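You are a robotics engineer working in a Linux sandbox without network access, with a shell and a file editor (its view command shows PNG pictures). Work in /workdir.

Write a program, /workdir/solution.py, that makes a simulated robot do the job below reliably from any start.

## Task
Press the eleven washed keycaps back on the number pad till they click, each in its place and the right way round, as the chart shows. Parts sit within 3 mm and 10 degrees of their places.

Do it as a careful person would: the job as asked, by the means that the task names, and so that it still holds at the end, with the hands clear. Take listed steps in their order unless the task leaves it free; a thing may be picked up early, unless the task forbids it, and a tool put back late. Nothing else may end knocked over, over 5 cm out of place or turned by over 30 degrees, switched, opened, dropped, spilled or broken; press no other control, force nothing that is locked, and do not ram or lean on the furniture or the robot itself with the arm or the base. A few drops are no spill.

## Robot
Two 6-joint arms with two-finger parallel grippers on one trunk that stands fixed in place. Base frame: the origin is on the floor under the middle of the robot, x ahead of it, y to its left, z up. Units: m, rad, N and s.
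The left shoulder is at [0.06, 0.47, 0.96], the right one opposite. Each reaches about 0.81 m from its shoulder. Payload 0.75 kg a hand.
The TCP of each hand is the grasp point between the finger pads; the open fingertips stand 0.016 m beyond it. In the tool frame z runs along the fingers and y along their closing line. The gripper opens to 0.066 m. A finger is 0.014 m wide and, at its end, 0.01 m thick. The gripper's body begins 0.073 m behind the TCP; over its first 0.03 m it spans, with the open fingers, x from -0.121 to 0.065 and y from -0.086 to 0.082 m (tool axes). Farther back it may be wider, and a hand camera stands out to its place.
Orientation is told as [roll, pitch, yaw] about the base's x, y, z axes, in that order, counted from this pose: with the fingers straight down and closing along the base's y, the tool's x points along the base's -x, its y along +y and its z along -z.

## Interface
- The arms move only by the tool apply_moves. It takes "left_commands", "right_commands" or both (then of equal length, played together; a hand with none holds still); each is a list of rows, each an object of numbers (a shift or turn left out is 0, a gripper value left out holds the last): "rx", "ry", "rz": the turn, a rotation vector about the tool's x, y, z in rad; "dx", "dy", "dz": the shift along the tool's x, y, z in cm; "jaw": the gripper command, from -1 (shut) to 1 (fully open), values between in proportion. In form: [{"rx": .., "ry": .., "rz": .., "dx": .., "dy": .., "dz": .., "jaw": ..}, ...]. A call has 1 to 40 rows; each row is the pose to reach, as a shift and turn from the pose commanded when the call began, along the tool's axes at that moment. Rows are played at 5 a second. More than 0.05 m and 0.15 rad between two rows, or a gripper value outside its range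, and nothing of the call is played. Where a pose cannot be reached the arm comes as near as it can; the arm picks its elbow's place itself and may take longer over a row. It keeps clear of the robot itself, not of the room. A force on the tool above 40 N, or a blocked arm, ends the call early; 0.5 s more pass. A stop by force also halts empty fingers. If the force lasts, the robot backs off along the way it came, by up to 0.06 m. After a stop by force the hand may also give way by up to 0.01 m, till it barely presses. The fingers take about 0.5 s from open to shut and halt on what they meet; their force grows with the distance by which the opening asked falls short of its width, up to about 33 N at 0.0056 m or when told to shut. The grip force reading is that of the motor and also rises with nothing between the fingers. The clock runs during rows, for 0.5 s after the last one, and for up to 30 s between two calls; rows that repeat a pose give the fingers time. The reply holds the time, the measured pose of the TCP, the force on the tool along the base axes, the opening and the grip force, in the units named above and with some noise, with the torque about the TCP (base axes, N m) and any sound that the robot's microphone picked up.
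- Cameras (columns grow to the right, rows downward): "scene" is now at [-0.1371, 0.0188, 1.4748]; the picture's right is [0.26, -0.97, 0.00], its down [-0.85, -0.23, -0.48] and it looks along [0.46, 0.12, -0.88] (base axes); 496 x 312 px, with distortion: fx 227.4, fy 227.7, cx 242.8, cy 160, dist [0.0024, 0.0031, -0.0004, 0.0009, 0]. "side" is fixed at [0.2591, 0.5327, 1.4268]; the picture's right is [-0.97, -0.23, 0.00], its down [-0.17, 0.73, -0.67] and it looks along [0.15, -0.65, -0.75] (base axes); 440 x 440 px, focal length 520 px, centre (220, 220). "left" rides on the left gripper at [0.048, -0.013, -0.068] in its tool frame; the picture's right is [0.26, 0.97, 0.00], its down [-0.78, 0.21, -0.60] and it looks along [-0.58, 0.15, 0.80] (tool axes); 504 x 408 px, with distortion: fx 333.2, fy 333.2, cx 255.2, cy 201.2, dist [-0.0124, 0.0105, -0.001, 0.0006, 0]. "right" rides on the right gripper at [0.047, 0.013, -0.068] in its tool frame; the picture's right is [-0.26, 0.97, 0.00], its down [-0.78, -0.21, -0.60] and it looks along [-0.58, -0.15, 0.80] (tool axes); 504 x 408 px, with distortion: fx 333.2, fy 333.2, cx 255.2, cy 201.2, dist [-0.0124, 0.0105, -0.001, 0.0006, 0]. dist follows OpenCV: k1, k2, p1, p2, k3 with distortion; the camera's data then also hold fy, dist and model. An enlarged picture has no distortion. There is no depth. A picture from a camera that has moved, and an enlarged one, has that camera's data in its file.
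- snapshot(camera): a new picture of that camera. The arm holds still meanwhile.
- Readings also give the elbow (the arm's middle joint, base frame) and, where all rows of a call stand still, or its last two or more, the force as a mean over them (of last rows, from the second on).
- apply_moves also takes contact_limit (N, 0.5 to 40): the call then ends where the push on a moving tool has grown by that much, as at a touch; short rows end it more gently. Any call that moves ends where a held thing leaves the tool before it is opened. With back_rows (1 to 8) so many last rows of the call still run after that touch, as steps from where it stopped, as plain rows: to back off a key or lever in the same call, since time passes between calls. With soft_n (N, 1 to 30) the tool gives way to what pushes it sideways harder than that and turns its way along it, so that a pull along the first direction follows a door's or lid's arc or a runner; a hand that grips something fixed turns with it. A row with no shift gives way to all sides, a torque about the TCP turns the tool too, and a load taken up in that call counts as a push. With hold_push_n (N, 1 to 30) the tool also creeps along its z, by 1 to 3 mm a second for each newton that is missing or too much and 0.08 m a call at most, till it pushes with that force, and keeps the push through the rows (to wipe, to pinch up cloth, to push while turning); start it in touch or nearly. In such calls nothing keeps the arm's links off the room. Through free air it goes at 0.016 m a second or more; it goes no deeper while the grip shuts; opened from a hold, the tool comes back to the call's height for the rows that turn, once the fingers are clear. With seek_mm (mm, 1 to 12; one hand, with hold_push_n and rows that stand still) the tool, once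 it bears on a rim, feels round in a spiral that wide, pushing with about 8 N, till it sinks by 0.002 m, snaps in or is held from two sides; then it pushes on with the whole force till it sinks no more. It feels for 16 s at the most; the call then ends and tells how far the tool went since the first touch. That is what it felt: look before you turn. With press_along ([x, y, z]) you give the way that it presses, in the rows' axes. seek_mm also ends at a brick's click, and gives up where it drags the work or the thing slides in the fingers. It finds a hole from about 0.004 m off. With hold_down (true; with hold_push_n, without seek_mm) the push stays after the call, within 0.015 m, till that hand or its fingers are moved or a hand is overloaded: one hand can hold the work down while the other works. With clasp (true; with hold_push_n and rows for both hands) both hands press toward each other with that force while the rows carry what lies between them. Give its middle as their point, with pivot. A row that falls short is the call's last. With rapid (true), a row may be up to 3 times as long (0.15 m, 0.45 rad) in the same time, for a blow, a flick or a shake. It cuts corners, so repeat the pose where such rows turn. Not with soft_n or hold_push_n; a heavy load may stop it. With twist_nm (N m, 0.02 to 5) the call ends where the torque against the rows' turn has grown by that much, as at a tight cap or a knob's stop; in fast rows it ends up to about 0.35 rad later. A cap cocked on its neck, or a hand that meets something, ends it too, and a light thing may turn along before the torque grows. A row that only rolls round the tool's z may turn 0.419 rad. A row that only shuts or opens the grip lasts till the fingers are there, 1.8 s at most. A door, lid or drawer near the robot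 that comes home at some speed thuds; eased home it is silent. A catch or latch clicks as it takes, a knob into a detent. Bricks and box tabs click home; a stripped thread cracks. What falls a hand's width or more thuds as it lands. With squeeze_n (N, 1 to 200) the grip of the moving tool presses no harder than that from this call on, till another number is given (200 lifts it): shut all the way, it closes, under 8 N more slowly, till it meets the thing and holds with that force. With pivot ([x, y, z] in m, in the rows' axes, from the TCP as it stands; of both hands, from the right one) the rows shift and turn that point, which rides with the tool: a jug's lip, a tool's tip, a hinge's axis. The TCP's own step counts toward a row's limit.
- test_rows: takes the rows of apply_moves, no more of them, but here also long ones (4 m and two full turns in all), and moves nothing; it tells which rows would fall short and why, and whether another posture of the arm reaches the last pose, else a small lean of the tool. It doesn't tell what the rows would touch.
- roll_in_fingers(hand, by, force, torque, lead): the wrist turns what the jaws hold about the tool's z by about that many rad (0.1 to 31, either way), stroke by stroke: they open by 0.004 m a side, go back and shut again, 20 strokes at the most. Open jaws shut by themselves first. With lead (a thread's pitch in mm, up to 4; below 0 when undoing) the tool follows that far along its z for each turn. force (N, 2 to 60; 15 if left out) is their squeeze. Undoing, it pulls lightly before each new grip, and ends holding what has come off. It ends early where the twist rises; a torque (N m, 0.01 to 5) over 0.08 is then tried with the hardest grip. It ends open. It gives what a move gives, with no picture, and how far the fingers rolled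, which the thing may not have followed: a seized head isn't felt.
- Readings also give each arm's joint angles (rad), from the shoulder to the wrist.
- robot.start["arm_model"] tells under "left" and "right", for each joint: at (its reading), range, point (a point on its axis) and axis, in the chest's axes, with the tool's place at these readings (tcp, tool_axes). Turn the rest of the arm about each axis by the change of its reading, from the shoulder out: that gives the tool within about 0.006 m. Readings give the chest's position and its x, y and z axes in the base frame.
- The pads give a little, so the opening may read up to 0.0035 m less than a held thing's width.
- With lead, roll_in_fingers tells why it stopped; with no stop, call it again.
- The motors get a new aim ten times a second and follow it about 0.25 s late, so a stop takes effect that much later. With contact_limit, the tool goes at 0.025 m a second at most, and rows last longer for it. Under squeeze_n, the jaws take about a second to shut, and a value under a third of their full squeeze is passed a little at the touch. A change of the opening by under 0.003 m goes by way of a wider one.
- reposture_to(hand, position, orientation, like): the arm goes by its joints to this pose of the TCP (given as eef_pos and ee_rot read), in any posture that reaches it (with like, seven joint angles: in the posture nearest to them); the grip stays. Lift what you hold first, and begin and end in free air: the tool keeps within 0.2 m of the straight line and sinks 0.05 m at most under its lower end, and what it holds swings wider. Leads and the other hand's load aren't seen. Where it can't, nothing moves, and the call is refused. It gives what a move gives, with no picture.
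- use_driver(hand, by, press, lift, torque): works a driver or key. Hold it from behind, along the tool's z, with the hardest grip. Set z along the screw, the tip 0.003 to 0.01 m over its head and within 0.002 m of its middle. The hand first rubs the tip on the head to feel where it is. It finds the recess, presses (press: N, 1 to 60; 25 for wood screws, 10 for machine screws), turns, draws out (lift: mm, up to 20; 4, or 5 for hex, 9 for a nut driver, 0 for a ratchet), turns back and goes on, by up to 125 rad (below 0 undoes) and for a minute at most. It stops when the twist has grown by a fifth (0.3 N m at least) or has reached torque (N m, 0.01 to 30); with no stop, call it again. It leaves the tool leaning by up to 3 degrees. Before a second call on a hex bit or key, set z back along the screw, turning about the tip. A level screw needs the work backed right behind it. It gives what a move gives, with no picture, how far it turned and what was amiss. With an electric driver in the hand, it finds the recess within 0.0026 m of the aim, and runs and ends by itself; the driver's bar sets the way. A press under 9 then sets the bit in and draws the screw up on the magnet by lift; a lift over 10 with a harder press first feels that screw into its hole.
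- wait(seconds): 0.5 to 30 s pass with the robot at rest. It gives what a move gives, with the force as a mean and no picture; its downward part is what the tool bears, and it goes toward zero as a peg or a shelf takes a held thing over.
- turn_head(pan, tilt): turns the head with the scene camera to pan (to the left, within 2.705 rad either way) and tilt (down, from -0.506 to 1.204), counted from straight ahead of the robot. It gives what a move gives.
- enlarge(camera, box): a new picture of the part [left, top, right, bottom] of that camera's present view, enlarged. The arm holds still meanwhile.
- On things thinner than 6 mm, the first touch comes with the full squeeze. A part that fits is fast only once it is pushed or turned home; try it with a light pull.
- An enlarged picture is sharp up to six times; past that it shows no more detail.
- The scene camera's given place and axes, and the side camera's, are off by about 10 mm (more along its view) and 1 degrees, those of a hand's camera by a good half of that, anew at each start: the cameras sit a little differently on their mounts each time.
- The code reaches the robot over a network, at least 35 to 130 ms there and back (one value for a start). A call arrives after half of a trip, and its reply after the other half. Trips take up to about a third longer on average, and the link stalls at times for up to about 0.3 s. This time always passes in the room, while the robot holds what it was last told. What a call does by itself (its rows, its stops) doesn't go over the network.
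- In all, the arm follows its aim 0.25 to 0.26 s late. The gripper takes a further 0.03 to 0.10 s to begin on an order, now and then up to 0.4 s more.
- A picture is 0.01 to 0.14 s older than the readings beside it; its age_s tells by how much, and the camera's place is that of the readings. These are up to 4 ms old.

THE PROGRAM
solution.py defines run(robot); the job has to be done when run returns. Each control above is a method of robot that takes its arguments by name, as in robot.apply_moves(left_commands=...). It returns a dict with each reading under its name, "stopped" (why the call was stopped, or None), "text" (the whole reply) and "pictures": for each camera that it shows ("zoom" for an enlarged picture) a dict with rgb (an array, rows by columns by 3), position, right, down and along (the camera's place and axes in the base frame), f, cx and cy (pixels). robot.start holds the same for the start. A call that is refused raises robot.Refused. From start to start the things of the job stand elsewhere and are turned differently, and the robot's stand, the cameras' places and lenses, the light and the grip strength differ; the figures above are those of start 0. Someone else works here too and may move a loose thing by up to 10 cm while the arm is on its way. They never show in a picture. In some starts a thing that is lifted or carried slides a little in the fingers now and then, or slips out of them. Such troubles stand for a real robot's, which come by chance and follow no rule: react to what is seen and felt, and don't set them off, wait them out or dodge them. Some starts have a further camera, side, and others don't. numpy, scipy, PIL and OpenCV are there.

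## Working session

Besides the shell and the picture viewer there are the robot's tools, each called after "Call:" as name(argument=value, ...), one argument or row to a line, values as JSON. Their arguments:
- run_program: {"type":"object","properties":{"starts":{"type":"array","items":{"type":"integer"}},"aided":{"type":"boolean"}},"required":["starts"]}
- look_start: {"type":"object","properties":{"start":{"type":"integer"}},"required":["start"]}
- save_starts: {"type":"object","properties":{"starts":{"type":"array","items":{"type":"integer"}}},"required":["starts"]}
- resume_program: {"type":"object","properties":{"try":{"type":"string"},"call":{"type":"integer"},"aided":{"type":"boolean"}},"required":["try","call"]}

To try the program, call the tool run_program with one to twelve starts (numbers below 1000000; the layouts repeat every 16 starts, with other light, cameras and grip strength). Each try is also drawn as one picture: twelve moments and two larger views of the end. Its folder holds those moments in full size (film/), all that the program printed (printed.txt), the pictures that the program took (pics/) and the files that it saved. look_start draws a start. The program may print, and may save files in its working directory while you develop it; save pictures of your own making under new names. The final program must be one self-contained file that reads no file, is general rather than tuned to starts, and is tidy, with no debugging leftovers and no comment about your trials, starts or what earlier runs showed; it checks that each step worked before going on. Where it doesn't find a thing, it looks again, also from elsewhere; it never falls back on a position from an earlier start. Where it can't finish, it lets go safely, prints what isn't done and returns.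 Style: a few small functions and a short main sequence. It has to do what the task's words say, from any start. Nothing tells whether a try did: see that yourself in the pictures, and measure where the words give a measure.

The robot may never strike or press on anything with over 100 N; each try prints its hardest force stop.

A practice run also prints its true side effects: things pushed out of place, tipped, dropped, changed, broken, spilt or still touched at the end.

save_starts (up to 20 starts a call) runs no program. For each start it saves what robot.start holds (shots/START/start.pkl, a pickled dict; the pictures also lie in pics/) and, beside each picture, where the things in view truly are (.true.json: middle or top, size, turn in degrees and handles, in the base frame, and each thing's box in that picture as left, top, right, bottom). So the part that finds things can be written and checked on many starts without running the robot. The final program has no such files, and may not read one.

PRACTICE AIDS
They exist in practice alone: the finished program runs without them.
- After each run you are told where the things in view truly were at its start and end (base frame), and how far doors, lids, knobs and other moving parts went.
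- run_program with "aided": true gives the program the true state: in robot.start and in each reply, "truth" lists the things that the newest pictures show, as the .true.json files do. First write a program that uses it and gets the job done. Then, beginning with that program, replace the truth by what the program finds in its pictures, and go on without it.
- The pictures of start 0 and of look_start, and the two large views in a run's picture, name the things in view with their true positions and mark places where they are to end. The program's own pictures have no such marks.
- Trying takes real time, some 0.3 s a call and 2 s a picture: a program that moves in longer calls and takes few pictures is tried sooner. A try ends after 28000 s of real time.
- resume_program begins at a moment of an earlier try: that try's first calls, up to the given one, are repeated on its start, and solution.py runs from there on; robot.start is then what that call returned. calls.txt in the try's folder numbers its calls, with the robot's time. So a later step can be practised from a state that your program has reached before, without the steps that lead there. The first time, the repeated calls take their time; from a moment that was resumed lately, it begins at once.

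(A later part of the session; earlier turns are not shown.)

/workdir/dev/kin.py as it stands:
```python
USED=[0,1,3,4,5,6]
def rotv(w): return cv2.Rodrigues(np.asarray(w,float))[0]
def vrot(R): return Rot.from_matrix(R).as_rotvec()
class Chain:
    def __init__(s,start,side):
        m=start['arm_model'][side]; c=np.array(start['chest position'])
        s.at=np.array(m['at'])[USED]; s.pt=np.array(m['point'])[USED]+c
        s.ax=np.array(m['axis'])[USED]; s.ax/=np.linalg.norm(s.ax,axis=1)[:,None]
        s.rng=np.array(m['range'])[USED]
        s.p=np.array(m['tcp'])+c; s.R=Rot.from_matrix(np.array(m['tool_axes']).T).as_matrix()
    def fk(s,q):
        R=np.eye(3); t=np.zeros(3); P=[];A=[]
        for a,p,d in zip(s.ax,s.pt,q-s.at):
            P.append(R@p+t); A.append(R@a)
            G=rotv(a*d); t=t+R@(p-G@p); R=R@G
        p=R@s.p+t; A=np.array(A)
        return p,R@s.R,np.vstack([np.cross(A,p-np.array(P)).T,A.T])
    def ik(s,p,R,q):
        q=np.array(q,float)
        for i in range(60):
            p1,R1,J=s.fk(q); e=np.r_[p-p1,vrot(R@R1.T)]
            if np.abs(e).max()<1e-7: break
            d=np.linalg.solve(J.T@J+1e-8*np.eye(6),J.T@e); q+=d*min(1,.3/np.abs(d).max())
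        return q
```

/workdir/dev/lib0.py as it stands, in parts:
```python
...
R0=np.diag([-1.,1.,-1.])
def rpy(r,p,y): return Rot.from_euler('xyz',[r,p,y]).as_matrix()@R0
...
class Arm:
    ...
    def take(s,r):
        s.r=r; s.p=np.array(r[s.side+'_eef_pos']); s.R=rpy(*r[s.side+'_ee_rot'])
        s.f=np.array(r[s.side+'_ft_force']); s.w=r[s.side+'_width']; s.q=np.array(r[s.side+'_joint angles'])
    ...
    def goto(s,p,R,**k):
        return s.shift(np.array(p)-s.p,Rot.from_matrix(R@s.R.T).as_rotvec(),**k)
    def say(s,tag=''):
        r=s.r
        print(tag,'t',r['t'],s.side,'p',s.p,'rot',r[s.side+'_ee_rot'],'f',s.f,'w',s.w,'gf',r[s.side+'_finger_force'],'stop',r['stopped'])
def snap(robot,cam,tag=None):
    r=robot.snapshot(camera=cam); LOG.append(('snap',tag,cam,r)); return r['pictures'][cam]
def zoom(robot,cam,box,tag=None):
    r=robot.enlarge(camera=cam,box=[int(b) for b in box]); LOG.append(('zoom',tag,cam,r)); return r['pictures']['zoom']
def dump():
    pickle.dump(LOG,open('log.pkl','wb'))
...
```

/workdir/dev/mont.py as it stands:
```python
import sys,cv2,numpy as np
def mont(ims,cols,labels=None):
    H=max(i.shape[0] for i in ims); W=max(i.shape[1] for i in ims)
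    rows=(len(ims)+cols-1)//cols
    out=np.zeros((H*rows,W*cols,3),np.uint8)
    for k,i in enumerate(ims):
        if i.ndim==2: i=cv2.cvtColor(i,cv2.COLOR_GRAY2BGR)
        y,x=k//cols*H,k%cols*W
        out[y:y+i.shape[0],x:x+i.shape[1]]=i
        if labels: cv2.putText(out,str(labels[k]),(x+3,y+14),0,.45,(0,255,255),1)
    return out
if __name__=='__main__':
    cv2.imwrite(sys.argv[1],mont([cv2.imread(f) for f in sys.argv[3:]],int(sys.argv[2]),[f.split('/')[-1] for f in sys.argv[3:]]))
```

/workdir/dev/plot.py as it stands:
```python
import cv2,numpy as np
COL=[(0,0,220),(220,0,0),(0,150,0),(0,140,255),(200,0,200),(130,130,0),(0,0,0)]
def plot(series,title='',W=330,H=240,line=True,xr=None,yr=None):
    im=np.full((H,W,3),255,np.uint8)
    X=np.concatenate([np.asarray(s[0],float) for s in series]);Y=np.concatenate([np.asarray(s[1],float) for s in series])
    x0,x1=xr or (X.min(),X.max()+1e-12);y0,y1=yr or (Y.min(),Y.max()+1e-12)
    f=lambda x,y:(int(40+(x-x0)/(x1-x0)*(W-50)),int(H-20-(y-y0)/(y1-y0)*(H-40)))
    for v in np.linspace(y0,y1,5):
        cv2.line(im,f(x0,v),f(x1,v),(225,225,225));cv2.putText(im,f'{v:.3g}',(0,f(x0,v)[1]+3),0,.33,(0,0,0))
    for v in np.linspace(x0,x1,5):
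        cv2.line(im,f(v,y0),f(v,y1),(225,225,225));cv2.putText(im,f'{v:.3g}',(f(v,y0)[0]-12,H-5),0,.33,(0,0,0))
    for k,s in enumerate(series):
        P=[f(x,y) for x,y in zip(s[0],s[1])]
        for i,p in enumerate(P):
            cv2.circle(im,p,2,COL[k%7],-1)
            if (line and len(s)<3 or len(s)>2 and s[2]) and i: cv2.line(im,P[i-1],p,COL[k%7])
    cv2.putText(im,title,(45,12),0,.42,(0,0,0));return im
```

View /workdir/out/m.png

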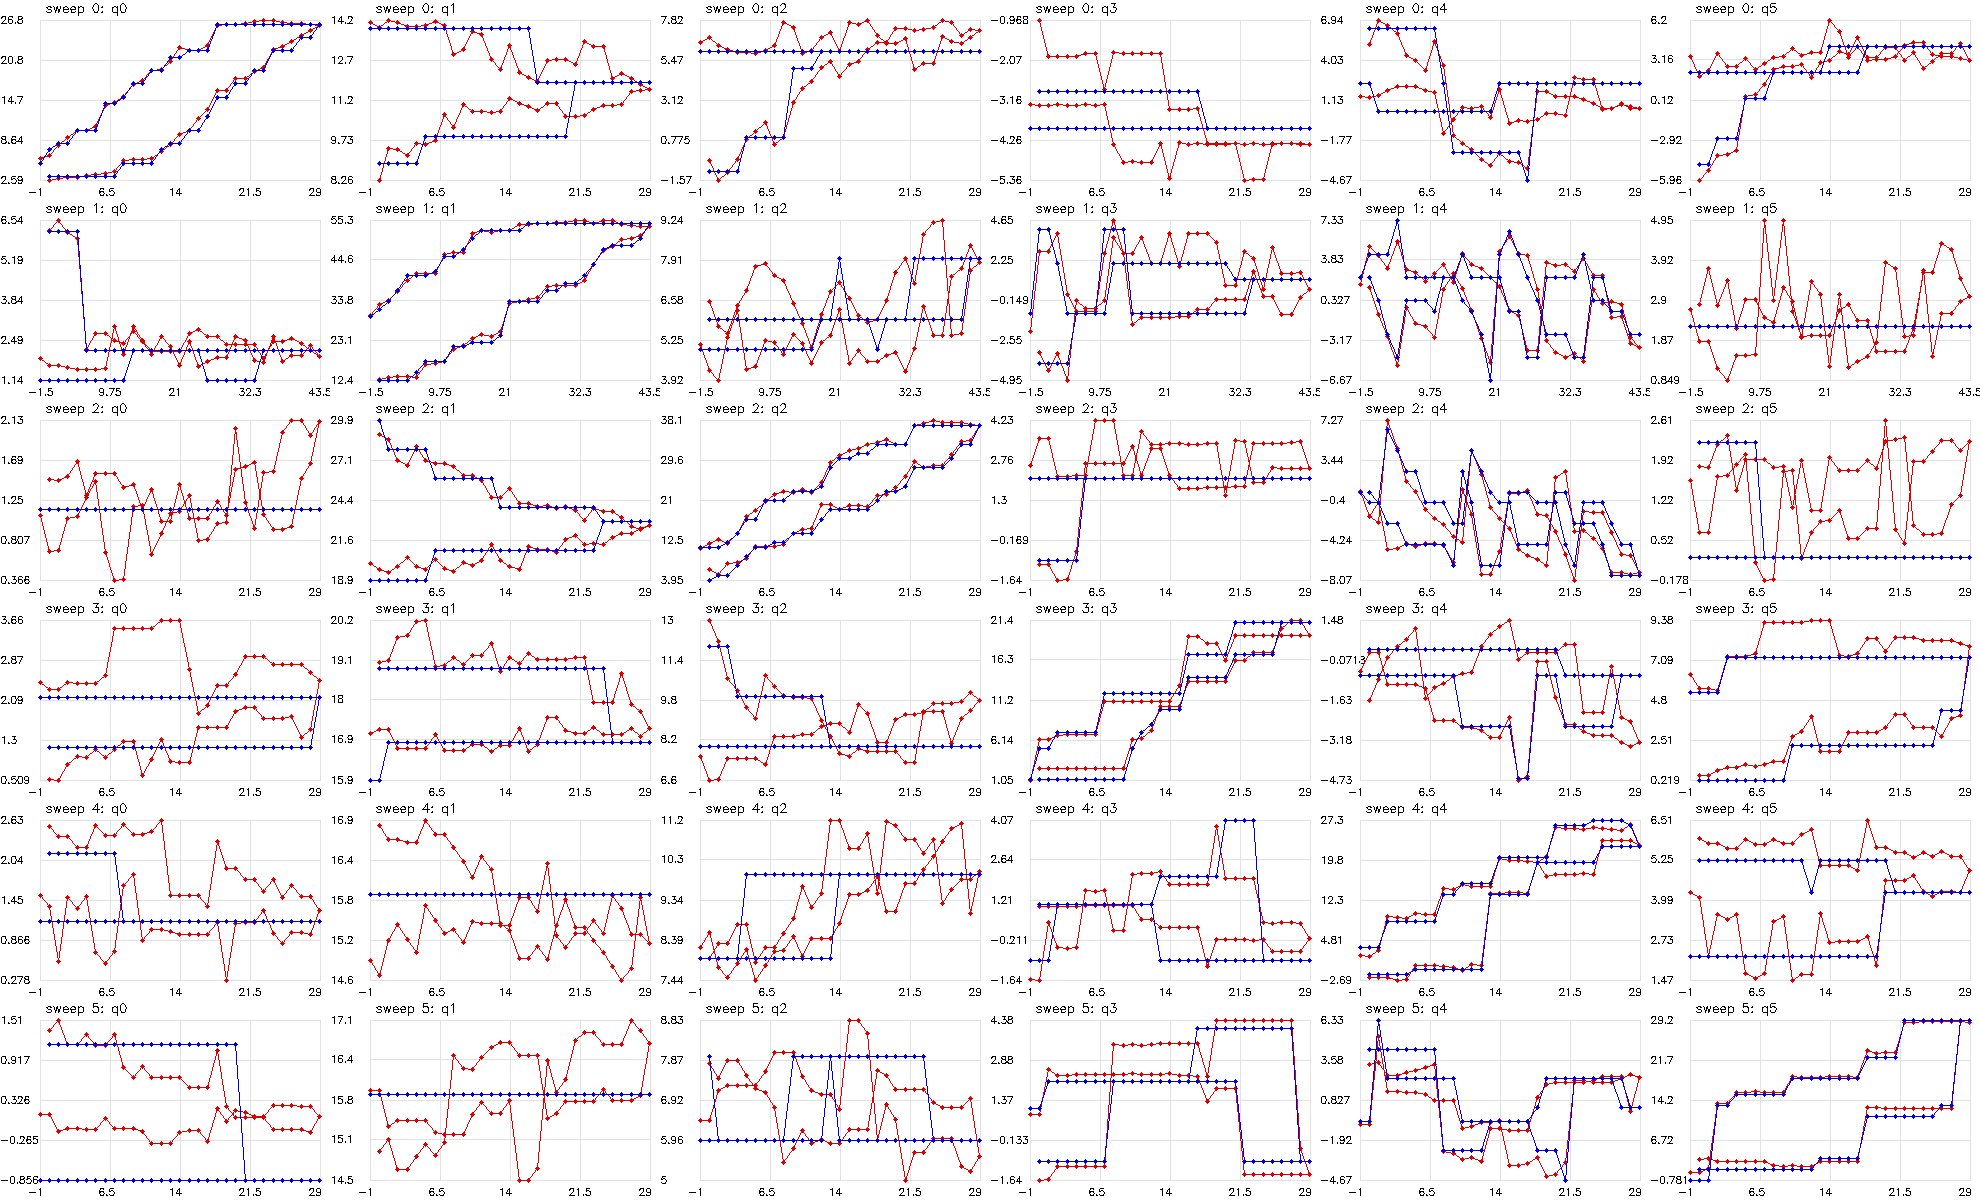

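```bash
cd /workdir; cat > dev/a4b.py <<'E'
import pickle,sys,glob,numpy as np,cv2
sys.path.insert(0,'dev')
exec(open('dev/lib0.py').read()); exec(open('dev/kin.py').read())
from plot import plot;from mont import mont
from scipy.optimize import least_squares
st=pickle.load(open('shots/0/start.pkl','rb'));C=Chain(st,'left')
d=pickle.load(open('runs/005_start0/data.pkl','rb'))
qc=np.array([x[3] for x in d]);q=np.array([(x[4]+x[5])/2 for x in d])
poses=[C.fk(x)[:2] for x in qc]
def play(c,b,o,q0,cr=0):
    out=[];x=q0
    for v in c:
        x=np.clip(x,v+o-b,v+o+b); x+=cr*(v+o-x); out.append(x)
    return np.array(out)
for ps,rs in [(1e-9,1e-9),(1e-9,.01),(1e-3,1e-9),(1e-3,.01),(5e-4,.01),(1e-3,np.radians(.5)),(1e-3,.005),(2e-3,.01)]:
    Q=[]
    for (p,R),q0 in zip(poses,qc):
        e=Rot.from_matrix(R@R0).as_euler('xyz')
        Q.append(C.ik(np.round(p/ps)*ps,rpy(*(np.round(e/rs)*rs)),q0))
    Q=np.array(Q); res=[]
    for j in range(6):
        s=least_squares(lambda x:play(Q[:,j]*1e3,x[0],x[1],q[0,j]*1e3,x[2])-q[:,j]*1e3,[3,np.mean(q-Q,0)[j]*1e3,.02])
        res.append(np.r_[np.std(s.fun),s.x].round(2))
    print(ps,rs,*res)
E
python3 dev/a4b.py
```

```text
1e-09 1e-09 [0.87 5.86 1.3  0.11] [ 1.97 10.92 16.99  0.02] [1.66 3.71 7.49 0.02] [ 2.47  2.87 -0.09  0.02] [ 2.71  4.04 -0.94  0.03] [2.81 7.43 2.59 0.11]
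1e-09 0.01 [0.9  5.11 1.1  0.05] [ 2.02 11.34 17.15  0.02] [1.77 5.66 7.86 0.02] [ 2.01  4.99  0.7  -0.03] [ 2.74  8.58 -0.56  0.07] [ 2.95 13.77  2.87  0.09]
0.001 1e-09 [0.87 6.12 1.26 0.1 ] [ 2.02 11.42 16.94  0.02] [1.68 4.77 7.2  0.02] [ 2.47  2.87 -0.09  0.02] [ 2.71  4.26 -0.79  0.03] [2.77 8.26 2.61 0.1 ]
0.001 0.01 [0.91 5.44 1.07 0.06] [ 1.99 12.2  17.05  0.02] [1.86 8.24 7.55 0.08] [ 2.01  4.98  0.69 -0.03] [ 2.77 10.22 -0.41  0.09] [ 2.85  6.36  3.36 -0.01]
0.0005 0.01 [0.91 5.65 1.17 0.08] [ 2.02 11.3  17.13  0.02] [1.75 6.17 7.67 0.03] [ 2.01  4.99  0.7  -0.03] [ 2.74  8.54 -0.51  0.07] [ 3.02 10.05  2.95  0.06]
0.001 0.008726646259971648 [0.92 5.65 1.13 0.07] [ 2.05 12.21 17.03  0.02] [1.84 8.15 7.56 0.11] [ 2.33  4.6   0.32 -0.03] [ 2.74  8.01 -0.36  0.09] [ 2.7  14.54  4.45  0.06]
0.001 0.005 [0.88 6.11 1.24 0.1 ] [ 1.99 11.76 16.92  0.02] [1.68 5.4  7.38 0.02] [ 2.14  3.07 -0.37 -0.07] [ 2.75  6.11 -0.38  0.11] [ 3.23  3.28  3.07 -0.1 ]
0.002 0.01 [ 0.96  5.24  1.62 -0.02] [ 3.66  6.17 18.11  0.01] [2.09 9.16 7.49 0.08] [ 2.02  4.99  0.7  -0.03] [ 2.83 10.44 -0.42  0.1 ] [2.91 9.73 3.01 0.04]
```

```bash
cd /workdir; cat > dev/a4c.py <<'E'
import pickle,sys,glob,numpy as np,cv2
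sys.path.insert(0,'dev')
exec(open('dev/lib0.py').read()); exec(open('dev/kin.py').read())
from plot import plot;from mont import mont
st=pickle.load(open('shots/0/start.pkl','rb'));C=Chain(st,'left')
d=pickle.load(open('runs/005_start0/data.pkl','rb'))
qc=np.array([x[3] for x in d]);q=np.array([(x[4]+x[5])/2 for x in d])
eu=lambda q:Rot.from_matrix(C.fk(q)[1]@R0).as_euler('xyz')*1e3
ec=np.array([eu(x) for x in qc]); em=np.array([eu(np.r_[a[:3],b[3:]]) for a,b in zip(qc,q)])
t=np.arange(len(q))
ims=[plot([(t,ec[:,k]),(t,em[:,k])],'rpy'[k],W=1900,H=300) for k in range(3)]
ims.append(plot([(t,(q[:,4]-qc[:,4])*1e3),(t,(q[:,3]-qc[:,3])*1e3)],'q4 q3 err',W=1900,H=300))
cv2.imwrite('out/m.png',mont(ims,1))
E
python3 dev/a4c.py
```

```text
(no output)
```

View /workdir/out/m.png

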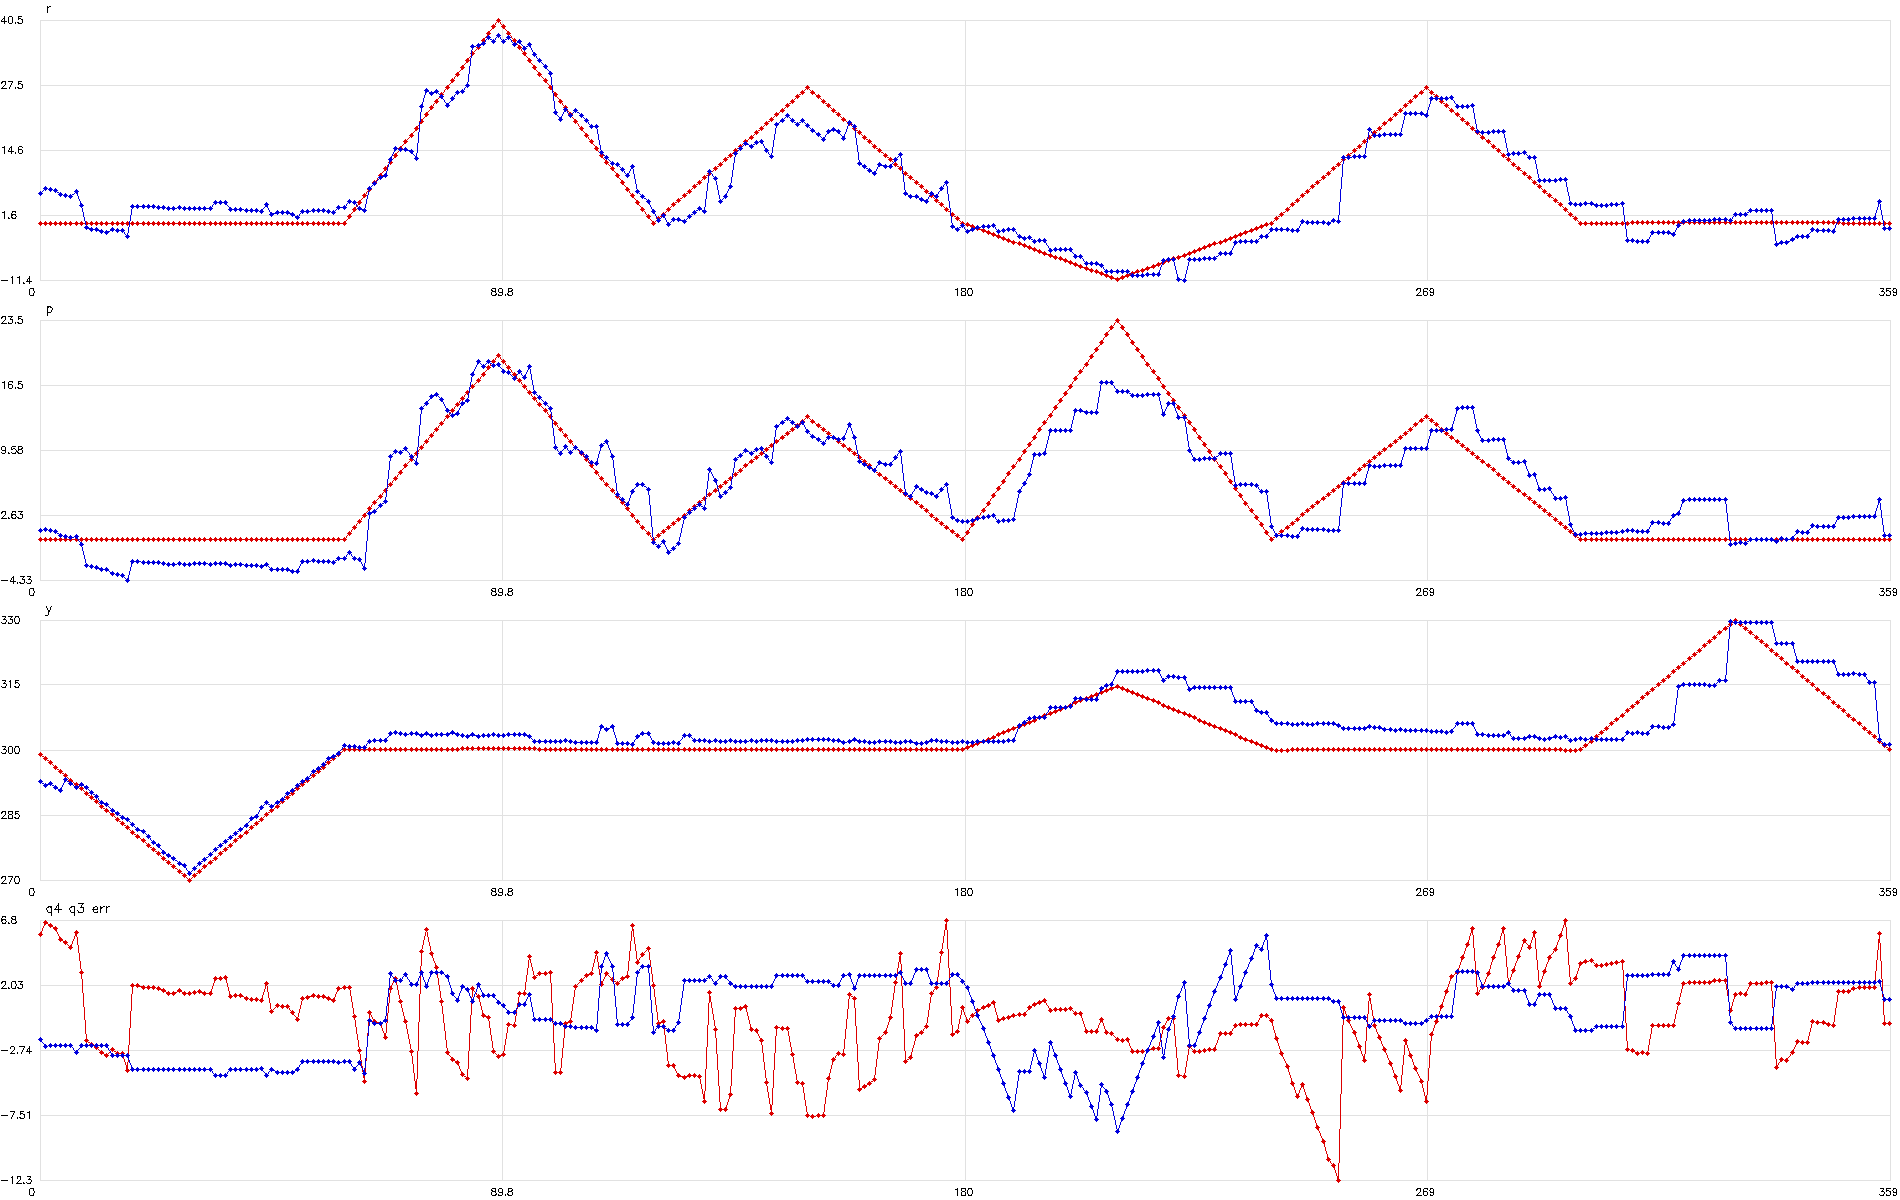

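```bash
cd /workdir; cat > dev/e5.py <<'E'
def run(robot):
    data=[]
    side='left';sg=1
    A=Arm(robot,side); C=Chain(robot.start,side)
    pos,o=[.36,sg*.15,.86],[0,0,.3]
    r=robot.reposture_to(hand=side,position=pos,orientation=o); A.take(r)
    pc=np.array(pos); Rc=rpy(*o); qc=C.ik(pc,Rc,A.q[USED]); q0=qc.copy()
    def rec(tag):
        q=C.ik(A.p,A.R,A.q[USED]); p,R,J=C.fk(q); tau=J.T@np.r_[A.f,A.r[side+'_torque']]
        data.append((side,tag,A.r['t'],qc.copy(),q,A.q[USED],tau,A.p,C.fk(qc)[0]))
    def go(qs,tag):
        nonlocal pc,Rc,qc
        rows=[]
        for q in qs:
            p,R,_=C.fk(q)
            rows+=A.rows(Rc.T@(p-pc),vrot(Rc.T@R),1)
        A.play(rows); pc,Rc,qc=p,R,q; rec(tag)
    D=np.array([.02,.035,.025,.025,.025,.03])
    def app(q,tag): go([q-D,q-D,q-D*.6,q-D*.3,q,q],tag)
    for k in range(12): app(q0,'rep')
    for j in (4,5,1):
        for k in list(range(0,20))+list(range(20,0,-1)): app(q0+k*.001*np.eye(6)[j],j)
    pickle.dump(data,open('data.pkl','wb'))
E
cat dev/lib0.py dev/kin.py dev/e5.py > solution.py
cat > dev/a5.py <<'E'
import pickle,sys,glob,numpy as np,cv2
sys.path.insert(0,'dev')
from plot import plot;from mont import mont
d=pickle.load(open(sorted(glob.glob('runs/*/data.pkl'))[-1],'rb'))
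qc=np.array([x[3] for x in d]);q=np.array([x[4] for x in d]);qe=np.array([x[5] for x in d]);t=np.arange(len(d))
ims=[plot([(t,(q-qc)[:,j]*1e3),(t,(qe-qc)[:,j]*1e3)],f'q{j}',W=950,H=220) for j in range(6)]
e=np.array([x[7]-x[8] for x in d])*1e3
ims+=[plot([(t,e[:,j])],f'p{j}',W=950,H=220) for j in range(3)]
cv2.imwrite('out/m.png',mont(ims,2))
E
```

```text
(no output)
```

Call:
run_program(
  starts=[0],
  aided=true,
)

```text
start 0: the program ran to its end; ended at 240 s after 133 calls; force stops 0; side effects: none; picture: runs/006_start0/film.png
truly, at the start (base frame, m): number pad middle [0.416, -0.018, 0.754], turned -87.0 degrees; nine keycap middle [0.398, 0.062, 0.746], turned -115.0 degrees; eight keycap middle [0.35, 0.112, 0.746], turned 112.0 degrees; seven keycap middle [0.414, -0.121, 0.746], turned -104.0 degrees; six keycap middle [0.415, -0.185, 0.746], turned 147.0 degrees; five keycap middle [0.307, -0.015, 0.746], turned -46.0 degrees; four keycap middle [0.343, -0.127, 0.746], turned -34.0 degrees; three keycap middle [0.301, 0.198, 0.746], turned 132.0 degrees; two keycap middle [0.487, -0.146, 0.746], turned -79.0 degrees; one keycap middle [0.435, 0.106, 0.746], turned -97.0 degrees; point keycap middle [0.483, 0.122, 0.746], turned 156.0 degrees; zero keycap middle [0.521, -0.032, 0.746], turned -176.0 degrees; new memory stick middle [0.33, 0.33, 0.763], turned -90.0 degrees; new memory stick middle [0.37, 0.33, 0.763], turned -90.0 degrees; small gold heatsink middle [0.468, 0.24, 0.747], turned -82.0 degrees; new clock cell middle [0.433, 0.314, 0.758], turned -90.0 degrees
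truly, at the end (base frame, m): number pad middle [0.416, -0.018, 0.754], turned -87.0 degrees; nine keycap middle [0.398, 0.062, 0.746], turned -115.0 degrees; eight keycap middle [0.35, 0.112, 0.746], turned 112.0 degrees; seven keycap middle [0.414, -0.121, 0.746], turned -104.0 degrees; six keycap middle [0.415, -0.185, 0.746], turned 147.0 degrees; five keycap middle [0.307, -0.015, 0.746], turned -46.0 degrees; four keycap middle [0.343, -0.127, 0.746], turned -34.0 degrees; three keycap middle [0.301, 0.198, 0.746], turned 132.0 degrees; two keycap middle [0.487, -0.146, 0.746], turned -79.0 degrees; one keycap middle [0.435, 0.106, 0.746], turned -97.0 degrees; point keycap middle [0.483, 0.122, 0.746], turned 156.0 degrees; zero keycap middle [0.521, -0.032, 0.746], turned -176.0 degrees; small gold heatsink middle [0.468, 0.24, 0.747], turned -82.0 degrees; new memory stick middle [0.37, 0.33, 0.763], turned -90.0 degrees; new memory stick middle [0.33, 0.33, 0.763], turned -90.0 degrees; new clock cell middle [0.433, 0.314, 0.758], turned -90.0 degrees
```

```bash
cd /workdir; python3 dev/a5.py
```

```text
(no output)
```

View /workdir/out/m.png

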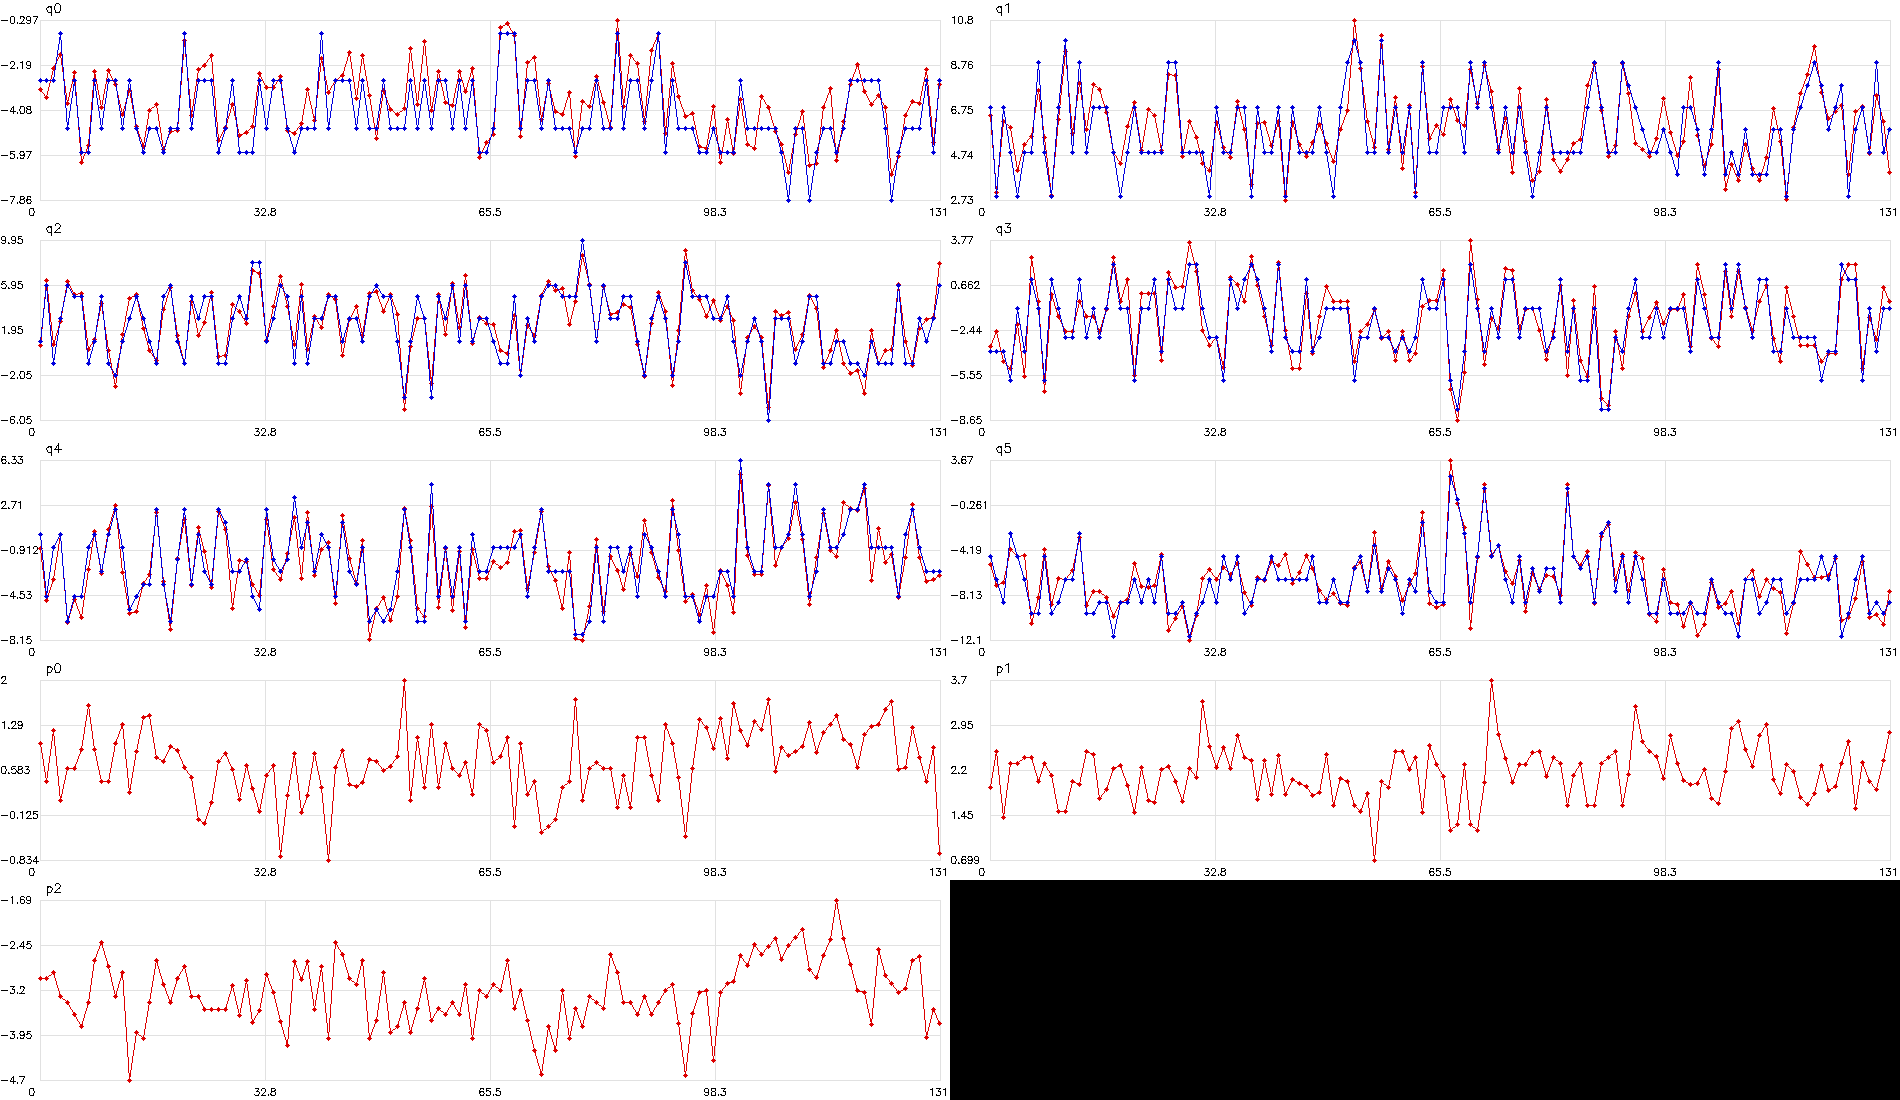

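```bash
cd /workdir; cat > dev/e6.py <<'E'
def proj(c,P):
    d=np.asarray(P)-c['position']; return np.stack([c['cx']+c['f']*(d@c['right'])/(d@c['along']),c['cy']+c['f']*(d@c['down'])/(d@c['along'])],-1)
CAM={'left':np.array([.048,-.013,-.068]),'right':np.array([.047,.013,-.068])}
def look(robot,A,P,yaw,pitch,dist,ang,tag):
    R=rotv([0,0,yaw])@rotv([0,pitch,0])@R0
    ray=R@np.array([-np.sin(ang),-np.sign(CAM[A.side][1])*.15*np.sin(ang)/.58,np.cos(ang)]); ray/=np.linalg.norm(ray)
    p=np.array(P)-ray*dist-R@CAM[A.side]
    A.goto(p+[0,0,.04],R); A.goto(p,R); A.say(tag)
    c=snap(robot,A.side,tag); uv=proj(c,P); rgb=c['rgb'].astype(int)
    m=((rgb[...,0]>70)&(rgb[...,0]>.85*rgb[...,2])).astype(np.uint8)
    n,lab,st,ce=cv2.connectedComponentsWithStats(m)
    ok=[i for i in range(1,n) if st[i,4]>400]
    if not ok: return
    i=min(ok,key=lambda i:np.linalg.norm(ce[i]-uv)); x,y,w,h=st[i,:4]; h2=max(w/1.23,h)*.65; x+=w/2;y+=h/2
    zoom(robot,A.side,[max(0,x-h2*1.23),max(0,y-h2),min(504,x+h2*1.23),min(408,y+h2)],tag)
def run(robot):
    T={t['name'].split()[0]:t for t in robot.start['truth']}
    L=Arm(robot,'left'); A=Arm(robot,'right')
    L.goto([.3,.35,1.05],rpy(0,0,0))
    for n in 'seven six four two five zero'.split():
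        look(robot,A,T[n]['centre'],.5,.1,.14,.3,n)
    for y in (-1.2,0,1.5,2.6):
        look(robot,A,T['four']['centre'],y,0,.13,.55,'four')
    look(robot,A,T['four']['centre'],.5,-.6,.16,.55,'four')
    look(robot,A,T['four']['centre'],-1.,-.6,.16,.55,'four')
    A.goto([.3,-.35,1.05],rpy(0,0,0))
    for n in 'nine eight three one point'.split():
        look(robot,L,T[n]['centre'],-.5,.1,.14,.3,n)
    L.goto([.3,.1,1.0],rpy(0,0,0))
    dump()
E
cat dev/lib0.py dev/kin.py dev/e6.py > solution.py
```

```text
(no output)
```

Call:
run_program(
  starts=[0],
  aided=true,
)

```text
start 0: the program ran to its end; ended at 66 s after 71 calls; force stops 0; side effects: none; picture: runs/007_start0/film.png
truly, at the start (base frame, m): number pad middle [0.416, -0.018, 0.754], turned -87.0 degrees; nine keycap middle [0.398, 0.062, 0.746], turned -115.0 degrees; eight keycap middle [0.35, 0.112, 0.746], turned 112.0 degrees; seven keycap middle [0.414, -0.121, 0.746], turned -104.0 degrees; six keycap middle [0.415, -0.185, 0.746], turned 147.0 degrees; five keycap middle [0.307, -0.015, 0.746], turned -46.0 degrees; four keycap middle [0.343, -0.127, 0.746], turned -34.0 degrees; three keycap middle [0.301, 0.198, 0.746], turned 132.0 degrees; two keycap middle [0.487, -0.146, 0.746], turned -79.0 degrees; one keycap middle [0.435, 0.106, 0.746], turned -97.0 degrees; point keycap middle [0.483, 0.122, 0.746], turned 156.0 degrees; zero keycap middle [0.521, -0.032, 0.746], turned -176.0 degrees; new memory stick middle [0.33, 0.33, 0.763], turned -90.0 degrees; new memory stick middle [0.37, 0.33, 0.763], turned -90.0 degrees; small gold heatsink middle [0.468, 0.24, 0.747], turned -82.0 degrees; new clock cell middle [0.433, 0.314, 0.758], turned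 -90.0 degrees
truly, at the end (base frame, m): number pad middle [0.416, -0.018, 0.754], turned -87.0 degrees; nine keycap middle [0.398, 0.062, 0.746], turned -115.0 degrees; eight keycap middle [0.35, 0.112, 0.746], turned 112.0 degrees; seven keycap middle [0.414, -0.121, 0.746], turned -104.0 degrees; six keycap middle [0.415, -0.185, 0.746], turned 147.0 degrees; five keycap middle [0.307, -0.015, 0.746], turned -46.0 degrees; four keycap middle [0.343, -0.127, 0.746], turned -34.0 degrees; three keycap middle [0.301, 0.198, 0.746], turned 132.0 degrees; two keycap middle [0.487, -0.146, 0.746], turned -79.0 degrees; one keycap middle [0.435, 0.106, 0.746], turned -97.0 degrees; point keycap middle [0.483, 0.122, 0.746], turned 156.0 degrees; zero keycap middle [0.521, -0.032, 0.746], turned -176.0 degrees; new memory stick middle [0.33, 0.33, 0.763], turned -90.0 degrees; small gold heatsink middle [0.468, 0.24, 0.747], turned -82.0 degrees; new memory stick middle [0.37, 0.33, 0.763], turned -90.0 degrees; new clock cell middle [0.433, 0.314, 0.758], turned -90.0 degrees
seven t 5.6 right p [ 0.43   -0.1149  0.8153] rot [0.003, 0.087, 0.501] f [0.4 0.5 2.2] w 0.0658 gf 0.1 stop None
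six t 7.8 right p [ 0.4273 -0.1779  0.8237] rot [0.006, 0.079, 0.51] f [0.7 1.1 1.7] w 0.0658 gf 0.1 stop None
four t 10.2 right p [ 0.3592 -0.1205  0.8242] rot [0.009, 0.073, 0.492] f [1.3 1.  1.1] w 0.0658 gf 0.0 stop None
two t 13.0 right p [ 0.4992 -0.1391  0.8137] rot [0.002, 0.099, 0.506] f [-1.9 -1.5  1.5] w 0.0658 gf 0.0 stop None
five t 16.2 right p [ 0.3251 -0.0063  0.8285] rot [0.017, 0.065, 0.494] f [0.4 0.6 2.1] w 0.0658 gf 0.0 stop None
zero t 18.9 right p [ 0.4299 -0.0189  0.8336] rot [0.006, 0.1, 0.494] f [-2.8 -3.3  1.1] w 0.0658 gf 0.1 stop None
four t 23.4 right p [ 0.3424 -0.1038  0.7989] rot [0.021, 0.012, -1.203] f [0.5 0.5 2. ] w 0.0658 gf 0.1 stop None
four t 27.0 right p [ 0.3238 -0.1204  0.7995] rot [0.01, -0.009, 0.003] f [1.  1.  2.3] w 0.0658 gf 0.1 stop None
four t 31.2 right p [ 0.3406 -0.1438  0.7987] rot [-0.014, -0.017, 1.506] f [1.6 0.2 1.6] w 0.0658 gf 0.0 stop None
four t 34.8 right p [ 0.3597 -0.1399  0.7943] rot [-0.005, 0.004, 2.599] f [-3.3 -3.2  0.9] w 0.0658 gf 0.1 stop None
four t 40.0 right p [ 0.2815 -0.1497  0.789 ] rot [0.012, -0.611, 0.487] f [ 0.5 -0.3  1.5] w 0.0658 gf 0.1 stop None
four t 44.3 right p [ 0.3133 -0.0655  0.7821] rot [0.0, -0.602, -1.007] f [-0.9 -4.7  2.3] w 0.0658 gf 0.0 stop None
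nine t 52.3 left p [0.4122 0.0566 0.8109] rot [0.007, 0.103, -0.501] f [-4.6  4.7  0.9] w 0.066 gf 0.1 stop None
eight t 54.7 left p [0.3641 0.1048 0.823 ] rot [-0.015, 0.073, -0.504] f [ 1.4 -0.3  1.5] w 0.066 gf 0.1 stop None
three t 57.5 left p [0.3149 0.1926 0.8183] rot [-0.005, 0.084, -0.506] f [ 1.  -0.6  1.5] w 0.066 gf 0.0 stop None
one t 60.5 left p [0.4493 0.1009 0.8128] rot [0.002, 0.103, -0.496] f [-5.1  4.4  1.4] w 0.066 gf 0.2 stop None
point t 63.0 left p [0.4984 0.1173 0.8155] rot [-0.005, 0.093, -0.497] f [ 1.  -1.   2.1] w 0.066 gf 0.0 stop None
```

```bash
cd /workdir; d=$(ls -d runs/* | tail -1); python3 dev/mont.py out/m.png 5 $d/pics/*zoom.png
```

```text
(no output)
```

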